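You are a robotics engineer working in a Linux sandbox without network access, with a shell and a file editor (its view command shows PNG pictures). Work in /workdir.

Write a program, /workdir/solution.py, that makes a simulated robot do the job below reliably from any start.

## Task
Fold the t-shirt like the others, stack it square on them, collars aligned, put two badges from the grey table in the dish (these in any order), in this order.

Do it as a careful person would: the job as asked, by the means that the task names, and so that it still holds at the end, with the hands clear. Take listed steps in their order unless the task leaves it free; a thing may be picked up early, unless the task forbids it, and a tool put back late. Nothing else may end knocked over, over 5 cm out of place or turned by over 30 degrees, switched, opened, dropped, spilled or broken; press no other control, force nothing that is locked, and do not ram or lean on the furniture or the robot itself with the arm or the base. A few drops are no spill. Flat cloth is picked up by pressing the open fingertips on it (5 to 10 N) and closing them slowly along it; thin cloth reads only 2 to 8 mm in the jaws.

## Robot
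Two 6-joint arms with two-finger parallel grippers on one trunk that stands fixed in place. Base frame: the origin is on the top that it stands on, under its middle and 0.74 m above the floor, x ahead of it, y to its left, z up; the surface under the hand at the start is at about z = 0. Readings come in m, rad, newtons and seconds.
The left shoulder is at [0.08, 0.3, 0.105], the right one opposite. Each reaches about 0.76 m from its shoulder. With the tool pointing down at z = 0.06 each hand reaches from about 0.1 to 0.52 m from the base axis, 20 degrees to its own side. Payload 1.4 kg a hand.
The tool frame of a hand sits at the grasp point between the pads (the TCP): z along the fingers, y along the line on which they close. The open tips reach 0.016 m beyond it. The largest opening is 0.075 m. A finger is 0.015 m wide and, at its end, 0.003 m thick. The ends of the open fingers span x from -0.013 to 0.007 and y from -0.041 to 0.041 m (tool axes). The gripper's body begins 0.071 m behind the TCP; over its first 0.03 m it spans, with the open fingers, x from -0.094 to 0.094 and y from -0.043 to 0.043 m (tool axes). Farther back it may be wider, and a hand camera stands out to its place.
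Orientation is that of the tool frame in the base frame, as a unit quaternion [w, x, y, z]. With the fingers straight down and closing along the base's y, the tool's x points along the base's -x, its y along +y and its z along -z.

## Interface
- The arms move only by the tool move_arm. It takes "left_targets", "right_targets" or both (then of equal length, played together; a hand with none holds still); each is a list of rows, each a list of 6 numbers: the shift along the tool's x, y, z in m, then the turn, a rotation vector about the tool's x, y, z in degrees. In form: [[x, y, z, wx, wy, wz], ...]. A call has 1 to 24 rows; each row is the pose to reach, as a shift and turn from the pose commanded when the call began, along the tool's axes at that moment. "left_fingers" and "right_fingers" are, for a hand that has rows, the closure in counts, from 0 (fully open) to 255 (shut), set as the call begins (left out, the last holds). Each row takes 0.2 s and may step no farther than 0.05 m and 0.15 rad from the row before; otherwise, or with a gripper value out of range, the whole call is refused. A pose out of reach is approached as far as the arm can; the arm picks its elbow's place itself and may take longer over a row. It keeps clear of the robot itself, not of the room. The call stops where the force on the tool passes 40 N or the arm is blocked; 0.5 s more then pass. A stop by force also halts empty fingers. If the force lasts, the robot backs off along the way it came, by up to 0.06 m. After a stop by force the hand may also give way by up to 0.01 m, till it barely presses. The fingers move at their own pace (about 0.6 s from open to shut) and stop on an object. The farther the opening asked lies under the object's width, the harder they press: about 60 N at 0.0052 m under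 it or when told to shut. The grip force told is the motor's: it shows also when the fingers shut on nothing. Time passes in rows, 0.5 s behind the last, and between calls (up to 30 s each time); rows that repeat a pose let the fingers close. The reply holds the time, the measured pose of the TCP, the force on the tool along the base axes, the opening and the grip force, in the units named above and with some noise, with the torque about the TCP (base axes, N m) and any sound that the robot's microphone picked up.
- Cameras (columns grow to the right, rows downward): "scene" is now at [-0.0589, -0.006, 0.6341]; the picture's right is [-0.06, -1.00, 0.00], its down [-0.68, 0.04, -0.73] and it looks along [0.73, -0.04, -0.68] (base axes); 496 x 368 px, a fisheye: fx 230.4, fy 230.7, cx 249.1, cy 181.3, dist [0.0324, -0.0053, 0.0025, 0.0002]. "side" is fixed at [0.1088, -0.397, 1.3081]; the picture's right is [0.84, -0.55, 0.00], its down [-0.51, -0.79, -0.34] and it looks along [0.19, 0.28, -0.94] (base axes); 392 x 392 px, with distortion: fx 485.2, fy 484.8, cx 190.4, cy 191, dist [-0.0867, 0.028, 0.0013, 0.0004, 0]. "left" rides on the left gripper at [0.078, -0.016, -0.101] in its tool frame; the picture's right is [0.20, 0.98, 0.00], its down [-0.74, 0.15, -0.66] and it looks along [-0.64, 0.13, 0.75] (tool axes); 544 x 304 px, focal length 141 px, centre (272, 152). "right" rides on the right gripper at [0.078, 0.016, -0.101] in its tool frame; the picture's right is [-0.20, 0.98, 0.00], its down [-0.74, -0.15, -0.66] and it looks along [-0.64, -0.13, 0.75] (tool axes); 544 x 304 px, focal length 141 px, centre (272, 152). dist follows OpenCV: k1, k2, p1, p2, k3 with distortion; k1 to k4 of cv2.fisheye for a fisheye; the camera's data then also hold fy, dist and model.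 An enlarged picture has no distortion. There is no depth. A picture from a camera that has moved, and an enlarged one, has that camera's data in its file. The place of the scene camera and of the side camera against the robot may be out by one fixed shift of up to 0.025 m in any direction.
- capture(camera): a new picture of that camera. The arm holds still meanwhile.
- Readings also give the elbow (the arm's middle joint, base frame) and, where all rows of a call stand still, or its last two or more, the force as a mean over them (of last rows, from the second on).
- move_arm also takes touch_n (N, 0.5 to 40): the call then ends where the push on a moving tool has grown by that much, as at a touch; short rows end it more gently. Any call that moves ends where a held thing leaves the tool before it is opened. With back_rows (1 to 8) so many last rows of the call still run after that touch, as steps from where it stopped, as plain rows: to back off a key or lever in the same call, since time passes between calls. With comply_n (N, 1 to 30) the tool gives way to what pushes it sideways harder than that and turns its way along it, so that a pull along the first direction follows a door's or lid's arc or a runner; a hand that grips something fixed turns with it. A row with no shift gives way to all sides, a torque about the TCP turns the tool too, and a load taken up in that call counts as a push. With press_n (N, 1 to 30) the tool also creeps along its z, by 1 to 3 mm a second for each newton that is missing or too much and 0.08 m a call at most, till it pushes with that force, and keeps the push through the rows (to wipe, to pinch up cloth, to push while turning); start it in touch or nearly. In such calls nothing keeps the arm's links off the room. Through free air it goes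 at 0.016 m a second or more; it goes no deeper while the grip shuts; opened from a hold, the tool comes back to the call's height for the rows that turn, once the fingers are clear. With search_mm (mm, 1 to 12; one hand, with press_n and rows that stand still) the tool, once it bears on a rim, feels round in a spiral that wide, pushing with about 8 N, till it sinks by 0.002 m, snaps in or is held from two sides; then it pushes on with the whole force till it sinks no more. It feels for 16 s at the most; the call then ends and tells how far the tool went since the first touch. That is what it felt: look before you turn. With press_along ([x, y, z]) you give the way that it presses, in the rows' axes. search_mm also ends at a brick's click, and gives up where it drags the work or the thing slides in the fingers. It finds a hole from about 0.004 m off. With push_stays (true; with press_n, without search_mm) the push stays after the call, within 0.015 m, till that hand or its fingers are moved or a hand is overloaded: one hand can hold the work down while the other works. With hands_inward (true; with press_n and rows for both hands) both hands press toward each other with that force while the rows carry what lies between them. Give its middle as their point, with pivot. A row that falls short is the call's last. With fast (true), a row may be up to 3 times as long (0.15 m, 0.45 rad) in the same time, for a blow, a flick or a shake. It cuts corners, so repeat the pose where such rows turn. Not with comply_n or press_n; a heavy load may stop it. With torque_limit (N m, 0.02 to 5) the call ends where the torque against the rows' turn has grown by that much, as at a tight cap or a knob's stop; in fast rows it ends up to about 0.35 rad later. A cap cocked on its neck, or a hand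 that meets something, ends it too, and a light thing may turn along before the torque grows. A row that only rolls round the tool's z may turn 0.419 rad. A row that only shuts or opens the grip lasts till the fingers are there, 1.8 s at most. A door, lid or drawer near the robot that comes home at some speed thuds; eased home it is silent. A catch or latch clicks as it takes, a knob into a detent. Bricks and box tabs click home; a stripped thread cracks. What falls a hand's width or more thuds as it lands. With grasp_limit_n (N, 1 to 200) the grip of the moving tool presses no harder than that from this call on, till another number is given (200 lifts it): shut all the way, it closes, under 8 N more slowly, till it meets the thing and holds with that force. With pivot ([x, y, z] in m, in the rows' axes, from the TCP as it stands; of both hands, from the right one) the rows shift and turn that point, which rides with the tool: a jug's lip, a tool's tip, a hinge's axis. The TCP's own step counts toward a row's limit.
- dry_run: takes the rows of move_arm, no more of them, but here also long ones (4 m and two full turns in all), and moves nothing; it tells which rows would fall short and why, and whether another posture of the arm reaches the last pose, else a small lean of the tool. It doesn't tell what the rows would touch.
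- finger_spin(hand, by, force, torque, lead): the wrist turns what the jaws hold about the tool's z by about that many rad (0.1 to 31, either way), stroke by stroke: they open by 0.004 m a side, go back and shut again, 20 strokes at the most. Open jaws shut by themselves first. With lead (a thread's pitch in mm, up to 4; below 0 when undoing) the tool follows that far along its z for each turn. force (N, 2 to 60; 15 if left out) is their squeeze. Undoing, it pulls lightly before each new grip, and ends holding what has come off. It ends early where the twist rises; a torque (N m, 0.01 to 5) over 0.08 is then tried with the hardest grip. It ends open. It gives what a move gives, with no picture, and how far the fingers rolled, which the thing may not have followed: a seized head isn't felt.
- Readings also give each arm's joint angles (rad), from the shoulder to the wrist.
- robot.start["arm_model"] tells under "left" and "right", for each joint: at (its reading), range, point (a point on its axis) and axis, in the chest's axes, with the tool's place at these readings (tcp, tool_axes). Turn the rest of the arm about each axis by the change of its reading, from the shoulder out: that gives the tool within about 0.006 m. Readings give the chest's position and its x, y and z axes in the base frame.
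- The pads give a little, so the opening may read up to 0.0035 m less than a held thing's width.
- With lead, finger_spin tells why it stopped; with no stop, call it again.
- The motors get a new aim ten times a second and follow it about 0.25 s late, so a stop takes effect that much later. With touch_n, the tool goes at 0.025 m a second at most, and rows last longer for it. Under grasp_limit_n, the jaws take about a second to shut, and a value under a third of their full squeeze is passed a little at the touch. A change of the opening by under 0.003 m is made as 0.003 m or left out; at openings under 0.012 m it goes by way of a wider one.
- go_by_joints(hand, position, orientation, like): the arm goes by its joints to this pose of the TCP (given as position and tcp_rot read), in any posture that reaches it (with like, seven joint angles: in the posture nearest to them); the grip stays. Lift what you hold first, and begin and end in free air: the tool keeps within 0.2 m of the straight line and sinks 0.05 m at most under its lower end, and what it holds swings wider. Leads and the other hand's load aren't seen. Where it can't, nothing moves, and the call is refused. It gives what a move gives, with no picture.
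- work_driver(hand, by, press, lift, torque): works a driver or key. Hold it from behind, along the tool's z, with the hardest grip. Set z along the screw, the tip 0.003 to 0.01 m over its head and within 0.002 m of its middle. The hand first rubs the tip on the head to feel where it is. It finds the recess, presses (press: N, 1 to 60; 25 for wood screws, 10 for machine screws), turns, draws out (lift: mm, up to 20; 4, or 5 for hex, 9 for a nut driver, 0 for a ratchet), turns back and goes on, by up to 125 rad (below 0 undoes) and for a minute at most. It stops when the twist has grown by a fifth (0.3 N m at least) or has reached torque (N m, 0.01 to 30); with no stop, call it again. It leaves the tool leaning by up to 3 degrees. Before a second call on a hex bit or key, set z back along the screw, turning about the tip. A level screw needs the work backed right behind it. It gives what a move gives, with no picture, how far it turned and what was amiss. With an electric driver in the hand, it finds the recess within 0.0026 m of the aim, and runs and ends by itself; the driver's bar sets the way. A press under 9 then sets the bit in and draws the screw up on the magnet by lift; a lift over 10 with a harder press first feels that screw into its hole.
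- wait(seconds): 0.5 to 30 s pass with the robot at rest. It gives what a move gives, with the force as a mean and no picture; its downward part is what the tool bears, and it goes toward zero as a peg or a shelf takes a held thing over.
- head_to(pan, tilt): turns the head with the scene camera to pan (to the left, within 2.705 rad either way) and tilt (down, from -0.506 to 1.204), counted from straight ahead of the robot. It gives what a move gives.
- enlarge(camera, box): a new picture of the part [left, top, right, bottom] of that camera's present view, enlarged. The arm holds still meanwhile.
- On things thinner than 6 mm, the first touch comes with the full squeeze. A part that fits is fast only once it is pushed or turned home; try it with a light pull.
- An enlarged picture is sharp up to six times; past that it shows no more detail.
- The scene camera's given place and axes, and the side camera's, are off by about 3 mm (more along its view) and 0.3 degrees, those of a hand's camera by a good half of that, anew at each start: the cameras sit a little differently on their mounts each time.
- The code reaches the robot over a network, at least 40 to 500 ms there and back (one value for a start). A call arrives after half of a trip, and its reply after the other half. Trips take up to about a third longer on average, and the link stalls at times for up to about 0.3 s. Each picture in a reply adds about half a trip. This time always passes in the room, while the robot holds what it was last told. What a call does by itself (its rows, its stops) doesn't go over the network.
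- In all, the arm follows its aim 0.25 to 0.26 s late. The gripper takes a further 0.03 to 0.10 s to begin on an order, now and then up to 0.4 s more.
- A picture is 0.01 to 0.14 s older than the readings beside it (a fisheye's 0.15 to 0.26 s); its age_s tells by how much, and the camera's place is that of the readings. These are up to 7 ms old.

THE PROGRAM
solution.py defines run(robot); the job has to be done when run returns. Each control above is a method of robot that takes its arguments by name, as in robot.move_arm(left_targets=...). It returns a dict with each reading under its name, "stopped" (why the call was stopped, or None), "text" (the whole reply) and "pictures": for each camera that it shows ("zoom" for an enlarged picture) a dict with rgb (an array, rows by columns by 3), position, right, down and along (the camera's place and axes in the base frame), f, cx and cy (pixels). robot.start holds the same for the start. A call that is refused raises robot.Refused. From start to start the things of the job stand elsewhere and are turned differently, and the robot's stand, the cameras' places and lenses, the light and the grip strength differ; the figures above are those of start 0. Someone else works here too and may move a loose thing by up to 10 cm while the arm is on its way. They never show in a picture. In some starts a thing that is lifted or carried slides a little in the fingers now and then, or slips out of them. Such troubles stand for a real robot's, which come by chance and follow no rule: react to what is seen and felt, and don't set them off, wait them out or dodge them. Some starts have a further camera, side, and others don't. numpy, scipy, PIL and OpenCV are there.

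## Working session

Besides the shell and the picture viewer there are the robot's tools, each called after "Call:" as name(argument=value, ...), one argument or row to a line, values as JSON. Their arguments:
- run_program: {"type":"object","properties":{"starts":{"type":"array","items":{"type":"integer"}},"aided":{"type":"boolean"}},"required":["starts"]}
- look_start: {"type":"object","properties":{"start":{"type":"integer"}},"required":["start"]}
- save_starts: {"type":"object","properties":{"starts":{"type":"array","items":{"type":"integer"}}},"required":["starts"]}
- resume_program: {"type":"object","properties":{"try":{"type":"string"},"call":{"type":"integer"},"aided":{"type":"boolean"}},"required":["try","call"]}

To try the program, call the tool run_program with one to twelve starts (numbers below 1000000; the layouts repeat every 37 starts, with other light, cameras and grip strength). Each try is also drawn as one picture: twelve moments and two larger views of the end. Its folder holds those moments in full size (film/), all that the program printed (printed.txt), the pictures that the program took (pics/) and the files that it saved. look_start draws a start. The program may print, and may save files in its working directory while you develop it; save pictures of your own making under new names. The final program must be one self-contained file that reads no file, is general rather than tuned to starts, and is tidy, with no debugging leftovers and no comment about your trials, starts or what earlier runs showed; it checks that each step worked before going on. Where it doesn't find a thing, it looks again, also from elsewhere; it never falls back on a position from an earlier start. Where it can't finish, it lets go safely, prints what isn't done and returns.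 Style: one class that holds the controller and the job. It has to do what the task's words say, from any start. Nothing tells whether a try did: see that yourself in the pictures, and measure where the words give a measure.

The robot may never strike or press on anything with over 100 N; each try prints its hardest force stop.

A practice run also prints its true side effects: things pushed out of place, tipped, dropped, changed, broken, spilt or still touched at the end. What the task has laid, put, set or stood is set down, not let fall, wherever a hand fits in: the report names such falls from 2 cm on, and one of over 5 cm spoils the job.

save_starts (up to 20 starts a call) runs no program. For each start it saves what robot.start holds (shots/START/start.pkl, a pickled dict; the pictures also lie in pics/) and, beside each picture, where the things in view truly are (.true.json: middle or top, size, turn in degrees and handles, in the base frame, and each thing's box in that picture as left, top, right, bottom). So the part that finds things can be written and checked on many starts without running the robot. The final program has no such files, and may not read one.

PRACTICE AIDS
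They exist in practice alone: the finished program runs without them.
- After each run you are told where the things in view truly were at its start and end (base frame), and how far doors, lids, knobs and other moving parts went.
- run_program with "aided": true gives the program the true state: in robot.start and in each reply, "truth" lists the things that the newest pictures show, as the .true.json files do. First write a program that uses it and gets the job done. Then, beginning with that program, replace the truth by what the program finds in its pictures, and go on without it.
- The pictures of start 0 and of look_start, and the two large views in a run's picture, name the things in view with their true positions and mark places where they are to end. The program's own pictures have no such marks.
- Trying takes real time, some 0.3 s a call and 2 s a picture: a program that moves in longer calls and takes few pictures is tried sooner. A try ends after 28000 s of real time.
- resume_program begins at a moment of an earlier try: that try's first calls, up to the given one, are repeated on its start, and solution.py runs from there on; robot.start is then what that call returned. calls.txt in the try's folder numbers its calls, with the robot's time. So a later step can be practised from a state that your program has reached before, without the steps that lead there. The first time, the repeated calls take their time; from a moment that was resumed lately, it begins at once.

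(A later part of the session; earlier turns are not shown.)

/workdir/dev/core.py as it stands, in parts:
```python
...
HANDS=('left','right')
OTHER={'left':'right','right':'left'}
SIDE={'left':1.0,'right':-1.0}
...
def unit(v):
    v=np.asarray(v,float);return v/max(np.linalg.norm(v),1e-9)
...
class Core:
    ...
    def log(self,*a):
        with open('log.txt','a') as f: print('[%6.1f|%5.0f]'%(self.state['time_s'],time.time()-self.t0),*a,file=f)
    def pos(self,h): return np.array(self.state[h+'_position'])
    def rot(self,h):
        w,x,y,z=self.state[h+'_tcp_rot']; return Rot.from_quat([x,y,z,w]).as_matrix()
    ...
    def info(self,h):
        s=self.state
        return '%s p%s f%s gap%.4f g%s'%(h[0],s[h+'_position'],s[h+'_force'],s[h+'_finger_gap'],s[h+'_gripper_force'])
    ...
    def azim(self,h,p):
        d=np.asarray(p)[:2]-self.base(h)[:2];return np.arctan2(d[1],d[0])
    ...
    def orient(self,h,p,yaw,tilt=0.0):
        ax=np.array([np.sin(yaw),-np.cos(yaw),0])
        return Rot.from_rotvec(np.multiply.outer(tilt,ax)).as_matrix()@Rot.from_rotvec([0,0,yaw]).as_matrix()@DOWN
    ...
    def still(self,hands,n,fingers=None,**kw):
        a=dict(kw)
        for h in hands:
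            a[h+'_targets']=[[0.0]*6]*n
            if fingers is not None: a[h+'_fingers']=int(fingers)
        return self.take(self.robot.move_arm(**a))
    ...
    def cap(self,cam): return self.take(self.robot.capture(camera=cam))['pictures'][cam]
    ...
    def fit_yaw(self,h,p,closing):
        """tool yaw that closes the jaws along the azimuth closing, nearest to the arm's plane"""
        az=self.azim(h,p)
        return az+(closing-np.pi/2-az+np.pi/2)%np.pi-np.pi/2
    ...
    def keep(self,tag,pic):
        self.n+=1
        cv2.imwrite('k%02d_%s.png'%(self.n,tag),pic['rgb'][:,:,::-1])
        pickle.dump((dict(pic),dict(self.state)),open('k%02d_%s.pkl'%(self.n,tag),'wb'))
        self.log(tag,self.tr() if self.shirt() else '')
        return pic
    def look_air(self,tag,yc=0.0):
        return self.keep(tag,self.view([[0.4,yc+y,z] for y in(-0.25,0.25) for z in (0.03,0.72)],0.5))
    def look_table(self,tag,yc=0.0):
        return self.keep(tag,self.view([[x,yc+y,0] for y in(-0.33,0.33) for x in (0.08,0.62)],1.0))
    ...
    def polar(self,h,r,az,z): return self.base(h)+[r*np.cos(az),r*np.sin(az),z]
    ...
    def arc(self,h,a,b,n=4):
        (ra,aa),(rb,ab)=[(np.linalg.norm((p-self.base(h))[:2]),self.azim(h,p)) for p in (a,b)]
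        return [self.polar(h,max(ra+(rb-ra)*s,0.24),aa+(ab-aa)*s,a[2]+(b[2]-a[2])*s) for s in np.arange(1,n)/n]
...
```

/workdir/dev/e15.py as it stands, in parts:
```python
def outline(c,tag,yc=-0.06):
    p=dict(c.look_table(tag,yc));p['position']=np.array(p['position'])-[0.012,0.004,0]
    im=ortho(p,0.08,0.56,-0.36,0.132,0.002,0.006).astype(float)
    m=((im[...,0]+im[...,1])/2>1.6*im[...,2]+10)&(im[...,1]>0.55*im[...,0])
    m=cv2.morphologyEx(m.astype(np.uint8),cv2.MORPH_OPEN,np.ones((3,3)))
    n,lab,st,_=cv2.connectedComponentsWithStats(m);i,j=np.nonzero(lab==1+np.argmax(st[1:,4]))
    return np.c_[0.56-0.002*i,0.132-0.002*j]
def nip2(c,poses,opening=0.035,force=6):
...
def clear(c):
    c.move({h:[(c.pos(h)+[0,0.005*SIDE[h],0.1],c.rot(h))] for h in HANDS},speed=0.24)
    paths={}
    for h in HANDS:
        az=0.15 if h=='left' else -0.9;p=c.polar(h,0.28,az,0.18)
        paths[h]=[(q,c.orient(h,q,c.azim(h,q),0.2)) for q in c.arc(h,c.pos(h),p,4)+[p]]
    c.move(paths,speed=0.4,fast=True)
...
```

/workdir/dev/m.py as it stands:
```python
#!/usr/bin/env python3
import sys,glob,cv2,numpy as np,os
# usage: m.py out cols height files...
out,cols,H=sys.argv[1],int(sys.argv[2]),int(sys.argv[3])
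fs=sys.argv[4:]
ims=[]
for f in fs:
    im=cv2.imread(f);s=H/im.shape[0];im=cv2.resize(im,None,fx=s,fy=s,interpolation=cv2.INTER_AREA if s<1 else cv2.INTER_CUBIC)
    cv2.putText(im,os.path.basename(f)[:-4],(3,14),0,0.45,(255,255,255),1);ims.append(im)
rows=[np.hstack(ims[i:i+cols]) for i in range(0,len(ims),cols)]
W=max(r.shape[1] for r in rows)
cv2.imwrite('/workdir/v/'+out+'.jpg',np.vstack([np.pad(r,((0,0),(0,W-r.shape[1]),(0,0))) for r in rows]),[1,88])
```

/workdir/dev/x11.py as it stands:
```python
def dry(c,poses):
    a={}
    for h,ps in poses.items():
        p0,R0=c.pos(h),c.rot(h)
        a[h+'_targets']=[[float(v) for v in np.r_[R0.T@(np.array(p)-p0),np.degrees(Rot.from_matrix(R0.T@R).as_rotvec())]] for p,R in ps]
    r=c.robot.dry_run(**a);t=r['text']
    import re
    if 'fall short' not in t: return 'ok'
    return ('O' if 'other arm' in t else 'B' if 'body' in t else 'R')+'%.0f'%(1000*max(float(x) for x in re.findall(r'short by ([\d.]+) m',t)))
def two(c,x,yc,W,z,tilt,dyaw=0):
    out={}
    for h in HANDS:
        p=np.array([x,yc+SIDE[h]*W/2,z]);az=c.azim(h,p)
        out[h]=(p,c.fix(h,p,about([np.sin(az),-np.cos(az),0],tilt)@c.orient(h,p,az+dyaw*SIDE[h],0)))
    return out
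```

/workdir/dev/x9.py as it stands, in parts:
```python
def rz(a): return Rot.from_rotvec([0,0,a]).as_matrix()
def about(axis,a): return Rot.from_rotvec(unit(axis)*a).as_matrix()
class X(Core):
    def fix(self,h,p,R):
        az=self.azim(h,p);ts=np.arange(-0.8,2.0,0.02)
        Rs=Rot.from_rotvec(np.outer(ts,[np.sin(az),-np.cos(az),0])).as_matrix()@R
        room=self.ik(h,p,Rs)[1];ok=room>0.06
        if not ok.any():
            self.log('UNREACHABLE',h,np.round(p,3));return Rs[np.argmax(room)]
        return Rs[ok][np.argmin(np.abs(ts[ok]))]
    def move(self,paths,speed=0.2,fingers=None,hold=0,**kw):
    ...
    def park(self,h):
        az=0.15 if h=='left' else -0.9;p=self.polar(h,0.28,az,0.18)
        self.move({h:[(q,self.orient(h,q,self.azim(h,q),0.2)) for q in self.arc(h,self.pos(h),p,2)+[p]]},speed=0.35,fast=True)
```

Call:
resume_program(
  try="009_start34",
  call=33,
  aided=true,
)

```text
start 34: the program ran to its end; ended at 152 s after 72 calls; force stops 0; side effects: none; picture: runs/020_start34/film.png
truly, at the start (base frame, m): yellow t-shirt middle [0.311, -0.186, 0.022], its own corners (two of the hem, then the upper outer ends) [[0.364, -0.17, 0.003], [0.306, -0.191, 0.002], [0.287, -0.12, 0.001], [0.338, -0.306, 0.002]], the middle of its top edge [0.26, -0.214, 0.002], 22% lying open; badge middle [0.397, -0.503, 0.008], turned 148.0 degrees; badge dish top [0.072, -0.529, 0.004], turned 22.0 degrees; badge middle [0.393, -0.348, 0.008], turned 13.0 degrees; dish middle [0.072, -0.529, 0.015], turned 22.0 degrees; folded yellow t-shirt middle [0.264, 0.234, 0.052], turned 90.0 degrees; folded yellow t-shirt middle [0.256, 0.229, 0.031], turned 91.0 degrees; folded yellow t-shirt middle [0.264, 0.237, 0.01], turned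 89.0 degrees; fire extinguisher middle [0.801, 0.359, 0.07], turned 0.0 degrees
truly, at the end (base frame, m): yellow t-shirt middle [0.343, -0.05, 0.01], its own corners (two of the hem, then the upper outer ends) [[0.202, 0.007, 0.043], [0.242, -0.096, 0.017], [0.452, -0.044, 0.017], [0.467, 0.012, 0.03]], the middle of its top edge [0.529, -0.05, 0.002], 47% lying open; badge middle [0.397, -0.503, 0.008], turned 148.0 degrees; badge dish top [0.072, -0.529, 0.004], turned 22.0 degrees; badge middle [0.393, -0.348, 0.008], turned 13.0 degrees; folded yellow t-shirt middle [0.264, 0.234, 0.052], turned 90.0 degrees; folded yellow t-shirt middle [0.256, 0.229, 0.031], turned 91.0 degrees; folded yellow t-shirt middle [0.264, 0.237, 0.01], turned 89.0 degrees; dish middle [0.072, -0.529, 0.015], turned 22.0 degrees
```

```bash
cd /workdir; R=runs/020_start34; cut -c1-200 $R/log.txt | grep -v own; python3 dev/m.py a 4 420 $R/k0[2-9]*.png
```

```text
[  61.0|   20] nip l p[0.515, -0.0285, 0.0223] f[-1.7, 0.4, 5.6] gap0.0022 g59.2 r p[0.5126, -0.2978, 0.0174] f[-7.2, -0.4, 3.0] gap0.0029 g58.8
[  66.2|   50] 0.12 B61
[  66.2|   51] 0.13 B51
[  66.2|   51] 0.14 B33
[  66.2|   52] 0.15000000000000002 B13
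[  66.2|   52] 0.16000000000000003 ok
[  82.2|  128] yc -0.05700000000000001 0.31800000000000006 0.14800000000000002 0.548
[  82.2|  128] sticks out [ 0.474 -0.264] 0.11200000000000002
[  88.8|  152] nip r p[0.4594, -0.2467, 0.0187] f[-2.5, -0.3, 5.7] gap0.0036 g59.3
[  96.4|  185] sticks out [0.482 0.132] 0.094
[ 107.0|  229] nip l p[0.4524, 0.1162, 0.0178] f[3.1, -0.9, 5.8] gap0.0034 g15.1
[ 114.3|  258] sticks out [ 0.224 -0.206] 0.05400000000000002
[ 120.9|  277] nip r p[0.2278, -0.1846, 0.0198] f[-0.5, -1.3, 7.5] gap0.0037 g59.4
[ 127.0|  301] sticks out [0.202 0.086] 0.048000000000000015
[ 133.7|  317] nip l p[0.2007, 0.0633, 0.0188] f[0.7, -0.8, 7.5] gap0.0028 g59.1
[ 139.5|  338] sticks out [0.206 0.08 ] 0.04200000000000001
[ 145.9|  357] nip l p[0.1988, 0.0572, 0.0192] f[3.6, -1.8, 7.8] gap0.0030 g59.4
[ 152.0|  383] sticks out [ 0.302 -0.166] 0.01399999999999997
```

View /workdir/v/a.jpg

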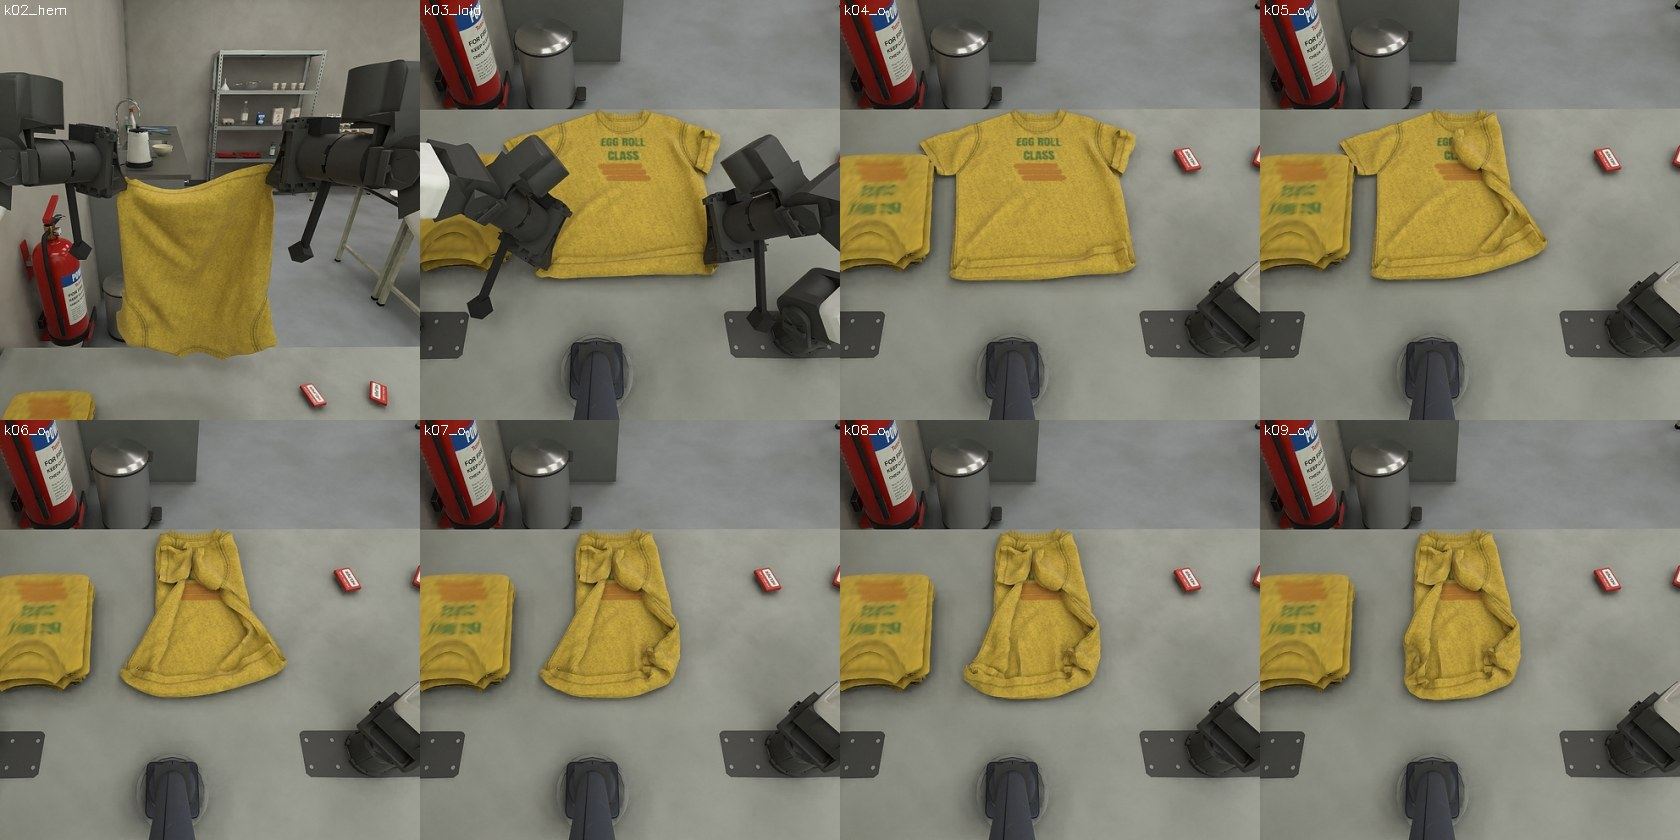

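```bash
cd /workdir; cat > dev/e16.py <<'E'
def pose(c,h,p,closing,tilt,flip=0):
    p=np.array(p,float);az=c.azim(h,p);yaw=c.fit_yaw(h,p,closing)
    return p,c.fix(h,p,about([np.sin(az),-np.cos(az),0],tilt)@c.orient(h,p,yaw,0))
def run(robot):
    c=X(robot)
    for yc in (0.0,-0.055):
      for s in (1,-1):
        for far in HANDS:
            near=OTHER[far]
            for cl in (0,np.pi/2):
              out=[]
              for tn in (0,0.3,0.6):
                for tf in (0,0.4):
                    res=[]
                    for (vf,zf),(vn,zn) in (((0.20,0.024),(0.145,0.024)),((0.095,0.12),(0.095,0.07)),((-0.01,0.03),(0.045,0.03))):
                        res.append(dry(c,{far:[pose(c,far,[0.46,yc+s*vf,zf],c.azim(far,[0.46,yc+s*0.1])+np.pi/2,tf)],near:[pose(c,near,[0.17,yc+s*vn,zn],cl,tn)]}))
                    out.append('tn%.1f tf%.1f %s'%(tn,tf,'/'.join(res)))
              c.log(yc,'side',s,'far',far,'cl',round(cl,1),' | '.join(out))
E
cat dev/core.py dev/x9.py dev/x11.py dev/e16.py > solution.py
```

```text
(no output)
```

Call:
run_program(
  starts=[34],
)

```text
start 34: the program ran to its end; ended at 13 s after 288 calls; force stops 0; side effects: none; picture: runs/021_start34/film.png
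truly, at the start (base frame, m): yellow t-shirt middle [0.311, -0.186, 0.022], its own corners (two of the hem, then the upper outer ends) [[0.364, -0.17, 0.003], [0.306, -0.191, 0.002], [0.287, -0.12, 0.001], [0.338, -0.306, 0.002]], the middle of its top edge [0.26, -0.214, 0.002], 22% lying open; badge middle [0.397, -0.503, 0.008], turned 148.0 degrees; badge dish top [0.072, -0.529, 0.004], turned 22.0 degrees; badge middle [0.393, -0.348, 0.008], turned 13.0 degrees; dish middle [0.072, -0.529, 0.015], turned 22.0 degrees; folded yellow t-shirt middle [0.264, 0.234, 0.052], turned 90.0 degrees; folded yellow t-shirt middle [0.256, 0.229, 0.031], turned 91.0 degrees; folded yellow t-shirt middle [0.264, 0.237, 0.01], turned 89.0 degrees; fire extinguisher middle [0.801, 0.359, 0.07], turned 0.0 degrees
truly, at the end (base frame, m): yellow t-shirt middle [0.311, -0.186, 0.022], its own corners (two of the hem, then the upper outer ends) [[0.364, -0.17, 0.003], [0.306, -0.191, 0.002], [0.287, -0.12, 0.001], [0.338, -0.306, 0.002]], the middle of its top edge [0.26, -0.214, 0.002], 22% lying open; badge middle [0.397, -0.503, 0.008], turned 148.0 degrees; badge dish top [0.072, -0.529, 0.004], turned 22.0 degrees; badge middle [0.393, -0.348, 0.008], turned 13.0 degrees; dish middle [0.072, -0.529, 0.015], turned 22.0 degrees; folded yellow t-shirt middle [0.264, 0.234, 0.052], turned 90.0 degrees; folded yellow t-shirt middle [0.256, 0.229, 0.031], turned 91.0 degrees; folded yellow t-shirt middle [0.264, 0.237, 0.01], turned 89.0 degrees; fire extinguisher middle [0.801, 0.359, 0.07], turned 0.0 degrees
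```

```bash
cd /workdir; grep -v UNRE runs/021_start34/log.txt | cut -c15-
```

```text
 0.0 side 1 far left cl 0 tn0.0 tf0.0 B440/O58/B339 | tn0.0 tf0.4 B440/O24/B339 | tn0.3 tf0.0 B450/B347/B348 | tn0.3 tf0.4 B450/B347/B348 | tn0.6 tf0.0 B455/B379/B349 | tn0.6 tf0.4 B455/B379/B349
 0.0 side 1 far left cl 1.6 tn0.0 tf0.0 B479/O410/B383 | tn0.0 tf0.4 B479/B410/B383 | tn0.3 tf0.0 B473/B406/B377 | tn0.3 tf0.4 B473/B406/B377 | tn0.6 tf0.0 B471/B400/B373 | tn0.6 tf0.4 B471/B400/B373
 0.0 side 1 far right cl 0 tn0.0 tf0.0 ok/ok/ok | tn0.0 tf0.4 ok/ok/ok | tn0.3 tf0.0 ok/ok/ok | tn0.3 tf0.4 ok/ok/ok | tn0.6 tf0.0 B25/ok/ok | tn0.6 tf0.4 B25/ok/ok
 0.0 side 1 far right cl 1.6 tn0.0 tf0.0 ok/ok/ok | tn0.0 tf0.4 ok/ok/ok | tn0.3 tf0.0 ok/ok/ok | tn0.3 tf0.4 ok/ok/ok | tn0.6 tf0.0 ok/ok/ok | tn0.6 tf0.4 ok/ok/ok
 0.0 side -1 far left cl 0 tn0.0 tf0.0 B219/ok/B293 | tn0.0 tf0.4 B219/ok/B293 | tn0.3 tf0.0 B229/B244/B305 | tn0.3 tf0.4 B229/B244/B305 | tn0.6 tf0.0 B236/B251/B311 | tn0.6 tf0.4 B236/B251/B311
 0.0 side -1 far left cl 1.6 tn0.0 tf0.0 B220/B231/B300 | tn0.0 tf0.4 B220/B231/B300 | tn0.3 tf0.0 B217/B226/B297 | tn0.3 tf0.4 B217/B226/B297 | tn0.6 tf0.0 B214/B225/B296 | tn0.6 tf0.4 B214/B225/B296
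 0.0 side -1 far right cl 0 tn0.0 tf0.0 O47/O43/O38 | tn0.0 tf0.4 ok/O17/O15 | tn0.3 tf0.0 O4/O8/ok | tn0.3 tf0.4 ok/ok/ok | tn0.6 tf0.0 ok/ok/ok | tn0.6 tf0.4 ok/ok/ok
 0.0 side -1 far right cl 1.6 tn0.0 tf0.0 ok/O21/O21 | tn0.0 tf0.4 ok/ok/ok | tn0.3 tf0.0 ok/ok/ok | tn0.3 tf0.4 ok/ok/ok | tn0.6 tf0.0 ok/ok/ok | tn0.6 tf0.4 ok/ok/ok
 -0.055 side 1 far left cl 0 tn0.0 tf0.0 B387/O25/B284 | tn0.0 tf0.4 B387/O11/B284 | tn0.3 tf0.0 B396/B304/B329 | tn0.3 tf0.4 B396/B304/B329 | tn0.6 tf0.0 B399/B325/B337 | tn0.6 tf0.4 B399/B325/B337
 -0.055 side 1 far left cl 1.6 tn0.0 tf0.0 B428/B359/B332 | tn0.0 tf0.4 B428/B359/B332 | tn0.3 tf0.0 B422/B353/B326 | tn0.3 tf0.4 B422/B353/B326 | tn0.6 tf0.0 B418/B347/B325 | tn0.6 tf0.4 B418/B347/B325
 -0.055 side 1 far right cl 0 tn0.0 tf0.0 ok/ok/ok | tn0.0 tf0.4 ok/ok/ok | tn0.3 tf0.0 ok/ok/ok | tn0.3 tf0.4 ok/ok/ok | tn0.6 tf0.0 ok/ok/ok | tn0.6 tf0.4 ok/ok/ok
 -0.055 side 1 far right cl 1.6 tn0.0 tf0.0 ok/ok/ok | tn0.0 tf0.4 ok/ok/ok | tn0.3 tf0.0 ok/ok/ok | tn0.3 tf0.4 ok/ok/ok | tn0.6 tf0.0 ok/ok/ok | tn0.6 tf0.4 ok/ok/ok
 -0.055 side -1 far left cl 0 tn0.0 tf0.0 B172/B187/B252 | tn0.0 tf0.4 B172/B187/B252 | tn0.3 tf0.0 B182/B200/B262 | tn0.3 tf0.4 B182/B200/B262 | tn0.6 tf0.0 B192/B210/B269 | tn0.6 tf0.4 B192/B210/B269
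 -0.055 side -1 far left cl 1.6 tn0.0 tf0.0 B173/B180/B252 | tn0.0 tf0.4 B173/B180/B252 | tn0.3 tf0.0 B170/B178/B251 | tn0.3 tf0.4 B170/B178/B251 | tn0.6 tf0.0 B167/B184/B248 | tn0.6 tf0.4 B167/B184/B248
 -0.055 side -1 far right cl 0 tn0.0 tf0.0 O49/ok/O61 | tn0.0 tf0.4 O17/O13/O19 | tn0.3 tf0.0 O44/O25/O30 | tn0.3 tf0.4 O14/ok/ok | tn0.6 tf0.0 ok/ok/ok | tn0.6 tf0.4 ok/ok/ok
 -0.055 side -1 far right cl 1.6 tn0.0 tf0.0 O26/O29/O44 | tn0.0 tf0.4 ok/ok/ok | tn0.3 tf0.0 ok/O9/O11 | tn0.3 tf0.4 ok/ok/ok | tn0.6 tf0.0 ok/ok/ok | tn0.6 tf0.4 ok/ok/ok
```

```bash
cd /workdir; grep -n enlarge runs/020_start34/calls.txt | head -12; sed -n '1,/^def job/p' dev/e15.py | head -n -1 > dev/x15.py; cat > dev/e17.py <<'E'
def tang(c,h,p,tilt,dyaw=0):
    p=np.array(p,float);return p,c.fix(h,p,c.orient(h,p,c.azim(h,p)+dyaw,tilt))
def reach(c,poses):
    c.move({h:[(a,c.orient(h,a,c.azim(h,a),0.4)) for a in c.arc(h,c.pos(h),p+[0,0,0.1],3)] for h,(p,R) in poses.items()},speed=0.4,fast=True)
def swing(c,ends,heights,speed=0.15):
    paths={}
    for h,(b,R1) in ends.items():
        a,R0=c.pos(h),c.rot(h);rv=Rot.from_matrix(R1@R0.T).as_rotvec()
        paths[h]=[(a+(b-a)*(1-np.cos(np.pi*s))/2+[0,0,heights[h]*np.sin(np.pi*s)],Rot.from_rotvec(rv*s).as_matrix()@R0) for s in np.linspace(0,1,7)[1:]]
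    c.move(paths,speed=speed)
def job(c):
    P=outline(c,'o');x0=np.percentile(P[:,0],0.5)
    B=P[(P[:,0]>x0+0.06)&(P[:,0]<x0+0.16)];yc=(B[:,1].max()+B[:,1].min())/2
    for s in (-1,1):
        v=s*(P[:,1]-yc);S=P[(P[:,0]>0.38)&(v>0.1)];vs=s*(S[:,1]-yc);vm=min(vs.max(),0.24);tip=S[vs>vm-0.035]
        far=np.array([tip[:,0].mean(),yc+s*(vm-0.022),0.024])
        Hm=P[P[:,0]<x0+0.06];vh=(s*(Hm[:,1]-yc)).max();xh=Hm[s*(Hm[:,1]-yc)>vh-0.04][:,0].min()
        near=np.array([xh+0.024,yc+s*(vh-0.014),0.024]);tn=0.6 if s<0 else 0.2
        poses={'right':tang(c,'right',far,0.4),'left':tang(c,'left',near,tn)};c.log(far,near)
        reach(c,poses);nip2(c,poses,0.04)
        ends={};hs={}
        for h,t in (('right',0.4),('left',tn)):
            p=poses[h][0].copy();r=s*(p[1]-yc)-0.095;p[1]-=2*s*r;p[2]=0.032;hs[h]=0.75*r
            ends[h]=(p,c.fix(h,p,about([s,0,0],0.35 if h=='right' else 0)@(c.orient(h,p,c.azim(h,poses[h][0]),t))))
        swing(c,ends,hs);c.still(HANDS,1,fingers=170);clear(c)
        P=outline(c,'side')
    x0=np.percentile(P[:,0],0.5);x1=np.percentile(P[:,0],99.5)
    Hm=P[P[:,0]<x0+0.05];yl,yr=Hm[:,1].max(),Hm[:,1].min();W=yl-yr-0.035;yc=(yl+yr)/2;c.log(x0,x1,yl,yr)
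    poses={'left':tang(c,'left',[x0+0.024,yc+W/2,0.028],0.55,0.0),'right':tang(c,'right',[x0+0.024,yc-W/2,0.028],0.4,0.0)}
    c.log(dry(c,{h:[v] for h,v in poses.items()}))
    reach(c,poses);nip2(c,poses,0.045)
    fold=x1-0.222;xe=2*fold-x0-0.024
    swing(c,two(c,xe,yc,W,0.045,0.5,0),{h:0.12 for h in HANDS});c.look_table('over',yc)
    c.still(HANDS,1,fingers=170);clear(c)
    P=outline(c,'half');c.log(np.percentile(P,[0.5,99.5],axis=0))
def run(robot):
    c=X(robot)
    try: job(c)
    except StopIteration as e: c.log('gave up',e)
E
cat dev/core.py dev/x9.py dev/x11.py dev/x15.py dev/e17.py > solution.py
```

```text
4:4 3.1 s enlarge
10:10 14.6 s enlarge
16:16 28.0 s enlarge
19:19 33.2 s enlarge
27:27 44.1 s enlarge
31:31 49.9 s enlarge
35:35 54.4 s enlarge
43:43 66.3 s enlarge
51:51 73.0 s enlarge
55:55 82.2 s enlarge
65:65 96.4 s enlarge
75:75 114.3 s enlarge
```

Call:
resume_program(
  try="020_start34",
  call=55,
  aided=true,
)

```text
start 34: the program ran to its end; ended at 142 s after 36 calls; force stops 0; side effects: class shirt is still touched; picture: runs/022_start34/film.png
truly, at the start (base frame, m): yellow t-shirt middle [0.311, -0.186, 0.022], its own corners (two of the hem, then the upper outer ends) [[0.364, -0.17, 0.003], [0.306, -0.191, 0.002], [0.287, -0.12, 0.001], [0.338, -0.306, 0.002]], the middle of its top edge [0.26, -0.214, 0.002], 22% lying open; badge middle [0.397, -0.503, 0.008], turned 148.0 degrees; badge dish top [0.072, -0.529, 0.004], turned 22.0 degrees; badge middle [0.393, -0.348, 0.008], turned 13.0 degrees; dish middle [0.072, -0.529, 0.015], turned 22.0 degrees; folded yellow t-shirt middle [0.264, 0.234, 0.052], turned 90.0 degrees; folded yellow t-shirt middle [0.256, 0.229, 0.031], turned 91.0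 degrees; folded yellow t-shirt middle [0.264, 0.237, 0.01], turned 89.0 degrees; fire extinguisher middle [0.801, 0.359, 0.07], turned 0.0 degrees
truly, at the end (base frame, m): yellow t-shirt middle [0.325, -0.046, 0.01], its own corners (two of the hem, then the upper outer ends) [[0.181, -0.038, 0.033], [0.201, -0.053, 0.022], [0.456, -0.043, 0.015], [0.444, 0.02, 0.042]], the middle of its top edge [0.514, -0.063, 0.002], 42% lying open; badge middle [0.397, -0.503, 0.008], turned 148.0 degrees; badge dish top [0.072, -0.529, 0.004], turned 22.0 degrees; badge middle [0.393, -0.348, 0.008], turned 13.0 degrees; folded yellow t-shirt middle [0.256, 0.229, 0.031], turned 91.0 degrees; folded yellow t-shirt middle [0.264, 0.234, 0.052], turned 90.0 degrees; folded yellow t-shirt middle [0.264, 0.237, 0.01], turned 89.0 degrees
```

```bash
cd /workdir; R=runs/022_start34; cut -c1-200 $R/log.txt | grep -v own; python3 dev/m.py a 4 420 $R/k0[2-9]*.png
```

```text
[  82.2|    1] [ 0.44999681 -0.242       0.024     ] [ 0.186 -0.202  0.024]
[  94.4|   50] nip r p[0.4584, -0.2373, 0.0165] f[-0.3, 0.4, 4.9] gap0.0041 g58.9 l p[0.1884, -0.213, 0.0288] f[0.9, 1.2, 5.7] gap0.0046 g17.1
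[ 103.9|  109] SHORT left 0.079 ['left hand out of reach, approached as far as the arm can: row 1 (row 1: the arm would meet the other arm; short by 0.007 m and 0.0 rad)', 'stops so far: 1']
[ 103.9|  109] SHORT right 0.07 ['left hand out of reach, approached as far as the arm can: row 1 (row 1: the arm would meet the other arm; short by 0.007 m and 0.0 rad)', 'stops so far: 1']
[ 106.3|  117] [0.43036403 0.11       0.024     ] [0.168 0.094 0.024]
[ 118.5|  157] nip r p[0.4372, 0.1144, 0.0186] f[0.6, 1.7, 6.5] gap0.0037 g22.2 l p[0.1675, 0.092, 0.0222] f[0.6, -2.0, 8.8] gap0.0040 g59.1
[ 125.6|  192] 0.13400000000000006 0.524 0.027999999999999997 -0.11599999999999999
[ 125.6|  192] B238
[ 128.8|  194] SHORT left 0.023 ['left hand out of reach, approached as far as the arm can: row 3 (row 3: the arm would meet the other arm; short by 0.015 m and 0.052 rad)', 'right hand out of reach, 
[ 128.8|  194] SHORT right 0.016 ['left hand out of reach, approached as far as the arm can: row 3 (row 3: the arm would meet the other arm; short by 0.015 m and 0.052 rad)', 'right hand out of reach,
[ 129.6|  194] SHORT left 0.063 ['left hand out of reach, approached as far as the arm can: row 1 (row 1: the arm would meet the other arm; short by 0.018 m and 0.017 rad)', 'stops so far: 1']
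[ 129.6|  194] SHORT right 0.049 ['left hand out of reach, approached as far as the arm can: row 1 (row 1: the arm would meet the other arm; short by 0.018 m and 0.017 rad)', 'stops so far: 1']
[ 132.3|  195] nip l p[0.1726, 0.0234, 0.0805] f[-0.9, 1.4, -1.7] gap0.0000 g38.1 r p[0.165, -0.0995, 0.0733] f[1.1, -1.9, 1.8] gap0.0000 g45.2
[ 133.0|  196] stopped: stopped in row 1 (left hand): the arm was blocked (hand on the other arm); the commanded pose is now the measured one
[ 133.0|  196] SHORT left 0.033 ['left hand out of reach, approached as far as the arm can: row 1 (row 1: the arm would meet the other arm; short by 0.011 m and 0.035 rad)', 'right hand out of reach, 
[ 133.0|  196] SHORT right 0.027 ['left hand out of reach, approached as far as the arm can: row 1 (row 1: the arm would meet the other arm; short by 0.011 m and 0.035 rad)', 'right hand out of reach,
[ 133.8|  197] SHORT left 0.054 ['left hand out of reach, approached as far as the arm can: row 1 (row 1: the arm would meet the other arm; short by 0.02 m and 0.052 rad)', 'stops so far: 2']
[ 133.8|  197] SHORT right 0.024 ['left hand out of reach, approached as far as the arm can: row 1 (row 1: the arm would meet the other arm; short by 0.02 m and 0.052 rad)', 'stops so far: 2']
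[ 136.5|  199] nip l p[0.1702, 0.0254, 0.0699] f[0.4, -0.4, 0.2] gap0.0000 g44.0 r p[0.1636, -0.0939, 0.0507] f[1.5, -0.3, 0.8] gap0.0000 g44.5
[ 137.2|  201] SHORT right 0.039 ['right hand out of reach, approached as far as the arm can: row 1 (row 1: the arm would meet the other arm; short by 0.035 m and 0.035 rad)', 'stops so far: 2']
[ 138.0|  203] SHORT left 0.056 ['left hand out of reach, approached as far as the arm can: row 1 (row 1: the arm would meet the other arm; short by 0.026 m and 0.017 rad)', 'stops so far: 2']
[ 141.5|  215] nip l p[0.1585, 0.0037, 0.0847] f[-1.1, 2.4, 1.9] gap0.0000 g35.6 r p[0.1623, -0.0872, 0.04] f[-0.3, -4.2, -2.5] gap0.0025 g59.2
[ 141.5|  215] gave up nip
```

View /workdir/v/a.jpg

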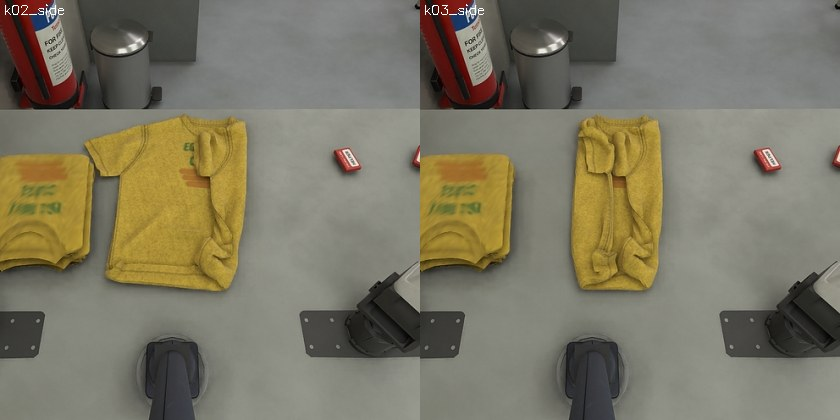

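```bash
cd /workdir; sed -n '1,/^def job/p' dev/e17.py | head -n -1 >> dev/x15.py; cat >> dev/x15.py <<'E'
def approach(c,poses):
    return {h:[(a,c.fix(h,a,rz(c.azim(h,a)-c.azim(h,p))@R)) for a in c.arc(h,c.pos(h),p+[0,0,0.07],4)]+[(p+[0,0,0.06],R),(p,R)] for h,(p,R) in poses.items()}
def squeeze(paths,d=0.006):
    u=unit(paths['left'][-1][0]-paths['right'][-1][0])
    return {h:[(p-SIDE[h]*u*d,R) for p,R in v] for h,v in paths.items()}
E
cat > dev/e18.py <<'E'
def job(c):
    P=outline(c,'o');x0=np.percentile(P[:,0],0.5)
    B=P[(P[:,0]>x0+0.06)&(P[:,0]<x0+0.16)];yc=(B[:,1].max()+B[:,1].min())/2
    for s in (-1,1):
        v=s*(P[:,1]-yc);S=P[(P[:,0]>0.38)&(v>0.1)];vs=s*(S[:,1]-yc);vm=min(vs.max(),0.24);tip=S[vs>vm-0.035]
        far=np.array([tip[:,0].mean(),yc+s*(vm-0.022),0.024])
        Hm=P[P[:,0]<x0+0.06];vh=(s*(Hm[:,1]-yc)).max();xh=Hm[s*(Hm[:,1]-yc)>vh-0.04][:,0].min()
        near=np.array([xh+0.024,yc+s*(vh-0.014),0.024]);tn=0.65 if s<0 else 0.2
        poses={'right':tang(c,'right',far,0.5),'left':tang(c,'left',near,tn)};c.log(far,near)
        reach(c,poses);nip2(c,poses,0.04)
        ends={};hs={}
        for h,t in (('right',0.5),('left',tn)):
            p=poses[h][0].copy();r=s*(p[1]-yc)-0.095;p[1]-=s*(2*r-0.027);p[2]=0.032;hs[h]=0.7*r
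            ends[h]=(p,c.fix(h,p,about([s,0,0],0.35 if h=='right' else 0)@(c.orient(h,p,c.azim(h,poses[h][0]),t))))
        swing(c,ends,hs);c.log('laid',c.info('left'),c.info('right'));c.still(HANDS,1,fingers=170);clear(c)
        P=outline(c,'side');c.log([(x,P[np.abs(P[:,0]-x)<0.005,1].min().round(3),P[np.abs(P[:,0]-x)<0.005,1].max().round(3)) for x in (0.18,0.25,0.32,0.4,0.48)])
    x0=np.percentile(P[:,0],0.5);x1=np.percentile(P[:,0],99.5);xp=max(x0+0.024,0.19)
    Hm=P[np.abs(P[:,0]-xp)<0.015];yl,yr=Hm[:,1].max(),Hm[:,1].min();W=yl-yr-0.03;yc=(yl+yr)/2;c.log(x0,x1,yl,yr)
    best=None
    for tl,tr,d in ((0.5,0.3,0.3),(0.7,0.3,0.3),(0.7,0.5,0.3),(0.5,0.3,0.6),(0.7,0.3,0.6),(0.9,0.3,0.3),(0.9,0.5,0.0),(0.7,0.5,0.6),(0.3,0.3,0.9)):
        poses={'left':tang(c,'left',[xp,yc+W/2,0.028],tl,d),'right':tang(c,'right',[xp,yc-W/2,0.028],tr,-d)}
        r=dry(c,squeeze(approach(c,poses)));c.log(tl,tr,d,r)
        if r=='ok' and best is None: best=poses
    c.move({h:v[:-2] for h,v in approach(c,best).items()},speed=0.4,fast=True);nip2(c,best,0.045)
    fold=x1-0.222;xe=2*fold-xp-0.02
    swing(c,two(c,xe,yc,W,0.05,0.6,0.2),{h:0.1 for h in HANDS});c.look_table('over',yc)
    c.still(HANDS,1,fingers=170);clear(c)
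    P=outline(c,'half');c.log(np.percentile(P,[0.5,99.5],axis=0))
def run(robot):
    c=X(robot)
    try: job(c)
    except StopIteration as e: c.log('gave up',e)
E
cat dev/core.py dev/x9.py dev/x11.py dev/x15.py dev/e18.py > solution.py
```

```text
(no output)
```

Call:
resume_program(
  try="020_start34",
  call=55,
  aided=true,
)

```text
start 34: the program ran to its end; ended at 145 s after 42 calls; force stops 0; side effects: none; picture: runs/023_start34/film.png
truly, at the start (base frame, m): yellow t-shirt middle [0.311, -0.186, 0.022], its own corners (two of the hem, then the upper outer ends) [[0.364, -0.17, 0.003], [0.306, -0.191, 0.002], [0.287, -0.12, 0.001], [0.338, -0.306, 0.002]], the middle of its top edge [0.26, -0.214, 0.002], 22% lying open; badge middle [0.397, -0.503, 0.008], turned 148.0 degrees; badge dish top [0.072, -0.529, 0.004], turned 22.0 degrees; badge middle [0.393, -0.348, 0.008], turned 13.0 degrees; dish middle [0.072, -0.529, 0.015], turned 22.0 degrees; folded yellow t-shirt middle [0.264, 0.234, 0.052], turned 90.0 degrees; folded yellow t-shirt middle [0.256, 0.229, 0.031], turned 91.0 degrees; folded yellow t-shirt middle [0.264, 0.237, 0.01], turned 89.0 degrees; fire extinguisher middle [0.801, 0.359, 0.07], turned 0.0 degrees
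truly, at the end (base frame, m): yellow t-shirt middle [0.393, -0.047, 0.018], its own corners (two of the hem, then the upper outer ends) [[0.386, 0.01, 0.051], [0.409, -0.12, 0.063], [0.451, -0.056, 0.018], [0.437, 0.038, 0.04]], the middle of its top edge [0.512, -0.054, 0.002], 26% lying open; badge middle [0.397, -0.503, 0.008], turned 148.0 degrees; badge dish top [0.072, -0.529, 0.004], turned 22.0 degrees; badge middle [0.393, -0.348, 0.008], turned 13.0 degrees; folded yellow t-shirt middle [0.264, 0.234, 0.052], turned 90.0 degrees; folded yellow t-shirt middle [0.256, 0.229, 0.031], turned 91.0 degrees; folded yellow t-shirt middle [0.264, 0.237, 0.01], turned 89.0 degrees; dish middle [0.072, -0.529, 0.015], turned 22.0 degrees
```

```bash
cd /workdir; R=runs/023_start34; sed 's/np.float64//g' $R/log.txt | cut -c1-200 | grep -v own; python3 dev/m.py a 4 420 $R/k0[2-9]*.png; tail -1 $R/calls.txt
```

```text
[  82.2|    1] [ 0.44996795 -0.242       0.024     ] [ 0.186 -0.202  0.024]
[  94.3|   46] nip r p[0.4568, -0.2377, 0.0166] f[-1.9, -0.3, 2.5] gap0.0041 g58.9 l p[0.1887, -0.2148, 0.0292] f[0.8, 2.5, 4.0] gap0.0043 g16.9
[  97.3|   66] laid l p[0.1863, -0.1236, 0.0299] f[-0.7, 1.7, 4.2] gap0.0042 g16.4 r p[0.4473, -0.0912, 0.0284] f[-5.3, -4.5, 0.4] gap0.0040 g59.2
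[  99.4|   79] SHORT left 0.036 ['left hand out of reach, approached as far as the arm can: row 3 (row 3: the arm would meet the other arm; short by 0.031 m and 0.0 rad)', 'stops so far: 1']
[ 101.7|   87] [(0.18, (-0.136), (0.1)), (0.25, (-0.144), (0.096)), (0.32, (-0.16), (0.096)), (0.4, (-0.168), (0.132)), (0.48, (-0.174), (0.12))]
[ 101.7|   87] [0.42897105 0.11       0.024     ] [0.166 0.086 0.024]
[ 113.9|  134] nip r p[0.4362, 0.1164, 0.0179] f[-2.6, -2.7, 3.4] gap0.0037 g18.9 l p[0.1658, 0.0848, 0.0225] f[0.6, -0.6, 9.0] gap0.0040 g58.8
[ 116.3|  152] laid l p[0.1672, 0.02, 0.031] f[1.0, 0.6, 3.7] gap0.0040 g58.9 r p[0.4271, -0.0139, 0.0282] f[3.9, 2.6, -0.4] gap0.0037 g18.9
[ 121.3|  169] [(0.18, (-0.138), (0.048)), (0.25, (-0.14), (0.048)), (0.32, (-0.15), (0.046)), (0.4, (-0.154), (0.042)), (0.48, (-0.158), (0.044))]
[ 121.3|  169] 0.13600000000000007 0.524 0.048 -0.138
[ 121.3|  169] 0.5 0.3 0.3 ok
[ 121.3|  170] 0.7 0.3 0.3 ok
[ 121.3|  170] 0.7 0.5 0.3 ok
[ 121.3|  170] 0.5 0.3 0.6 O5
[ 121.3|  171] 0.7 0.3 0.6 ok
[ 121.3|  171] 0.9 0.3 0.3 ok
[ 121.3|  171] 0.9 0.5 0.0 ok
[ 121.3|  171] 0.7 0.5 0.6 ok
[ 121.3|  172] 0.3 0.3 0.9 O21
[ 132.8|  216] nip l p[0.1917, 0.0252, 0.029] f[-0.6, -0.2, 2.6] gap0.0037 g19.9 r p[0.1943, -0.1195, 0.0242] f[0.6, 1.8, 3.6] gap0.0046 g12.8
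[ 144.9|  273] [[ 0.326 -0.168]
 [ 0.524  0.05 ]]
97 145.0 s enlarge
```

View /workdir/v/a.jpg

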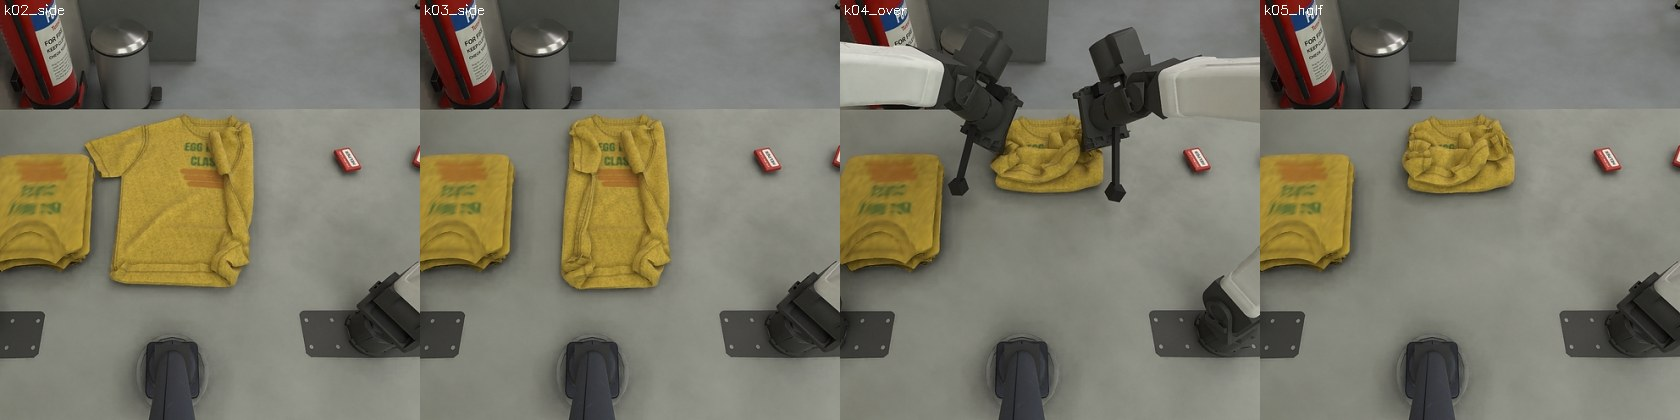

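```bash
cd /workdir; cat > dev/e19.py <<'E'
def job(c):
    h='right';Y=np.pi/2;y0=-0.056
    p=np.array([0.345,y0,0.028]);R=c.fix(h,p,c.orient(h,p,Y,0))
    c.move({h:[(a,c.orient(h,a,c.azim(h,a)+0.5,0.1)) for a in c.arc(h,c.pos(h),p+[0,0,0.12],3)]},speed=0.4,fast=True)
    nip2(c,{h:(p,R)},0.06,8);c.keep('R',c.cap(h))
    L=0.195
    c.move({h:[([0.36,y0,0.10],R),([0.41,y0,0.19],R),([0.44,y0,0.30],R)]},speed=0.15,hold=2)
    c.look_air('hang',0.0);c.keep('side',c.cap('side'))
    q=c.polar('left',0.3,1.3,0.3);
    y=0.234;xc=0.15;top=0.062
    pl=np.array([0.45,0.36,0.4]);c.move({'left':[(pl,c.orient('left',pl,0.15,1.0))]},speed=0.4,fast=True)
    c.move({h:[([0.28,0.08,0.31],R),([xc+0.02,y-0.05,0.30],R),([xc+0.005,y,top+L+0.025],R)]},speed=0.15,hold=2)
    c.keep('side',c.cap('side'));c.look_table('above',0.12)
    path=[([xc+0.005+L*np.sin(a)*(1-0.06*np.sin(2*a)),y,top+0.025*np.sin(a)**2+L*np.cos(a)*(1-0.06*np.sin(2*a))],R) for a in np.linspace(0,np.pi/2,7)[1:]]
    c.move({h:path[:3]},speed=0.1);c.look_table('mid',0.12)
    c.move({h:path[3:]},speed=0.1);c.look_table('down',0.12)
    c.still([h],1,fingers=130);c.move({h:[(c.pos(h)+[0.01,0,0.02],c.rot(h)),(c.pos(h)+[0.01,-0.02,0.1],c.rot(h))]})
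    c.park(h);c.look_table('put',0.15);c.keep('side',c.cap('side'))
def run(robot):
    c=X(robot)
    try: job(c)
    except StopIteration as e: c.log('gave up',e)
E
cat dev/core.py dev/x9.py dev/x11.py dev/x15.py dev/e19.py > solution.py
```

```text
(no output)
```

Call:
resume_program(
  try="023_start34",
  call=97,
  aided=true,
)

```text
start 34: the program ran to its end; ended at 175 s after 26 calls; force stops 0; side effects: none; picture: runs/024_start34/film.png
truly, at the start (base frame, m): yellow t-shirt middle [0.311, -0.186, 0.022], its own corners (two of the hem, then the upper outer ends) [[0.364, -0.17, 0.003], [0.306, -0.191, 0.002], [0.287, -0.12, 0.001], [0.338, -0.306, 0.002]], the middle of its top edge [0.26, -0.214, 0.002], 22% lying open; badge middle [0.397, -0.503, 0.008], turned 148.0 degrees; badge dish top [0.072, -0.529, 0.004], turned 22.0 degrees; badge middle [0.393, -0.348, 0.008], turned 13.0 degrees; dish middle [0.072, -0.529, 0.015], turned 22.0 degrees; folded yellow t-shirt middle [0.264, 0.234, 0.052], turned 90.0 degrees; folded yellow t-shirt middle [0.256, 0.229, 0.031], turned 91.0 degrees; folded yellow t-shirt middle [0.264, 0.237, 0.01], turned 89.0 degrees; fire extinguisher middle [0.801, 0.359, 0.07], turned 0.0 degrees
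truly, at the end (base frame, m): yellow t-shirt middle [0.285, 0.266, 0.073], its own corners (two of the hem, then the upper outer ends) [[0.396, 0.313, 0.002], [0.353, 0.198, 0.064], [0.129, 0.223, 0.034], [0.14, 0.272, 0.056]], the middle of its top edge [0.222, 0.333, 0.05], 30% lying open; badge middle [0.397, -0.503, 0.008], turned 148.0 degrees; badge dish top [0.072, -0.529, 0.004], turned 22.0 degrees; badge middle [0.393, -0.348, 0.008], turned 13.0 degrees; dish middle [0.072, -0.529, 0.015], turned 22.0 degrees; folded yellow t-shirt middle [0.264, 0.234, 0.052], turned 90.0 degrees; folded yellow t-shirt middle [0.256, 0.229, 0.031], turned 91.0 degrees; folded yellow t-shirt middle [0.264, 0.237, 0.01], turned 89.0 degrees
```

```bash
cd /workdir; R=runs/024_start34; sed 's/np.float64//g' $R/log.txt | cut -c1-200 | grep -v own; python3 dev/m.py a 4 420 $R/k0[2-9]*.png; tail -1 $R/calls.txt
```

```text
[ 152.8|   26] nip r p[0.3522, -0.0569, 0.021] f[2.5, 3.3, 7.0] gap0.0055 g58.3
[ 162.8|   82] SHORT right 0.023 ['right hand out of reach, approached as far as the arm can: row 16 (row 16: the arm would meet the other arm; short by 0.018 m and 0.035 rad)', 'stops so far: 1']
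123 175.3 s capture
```

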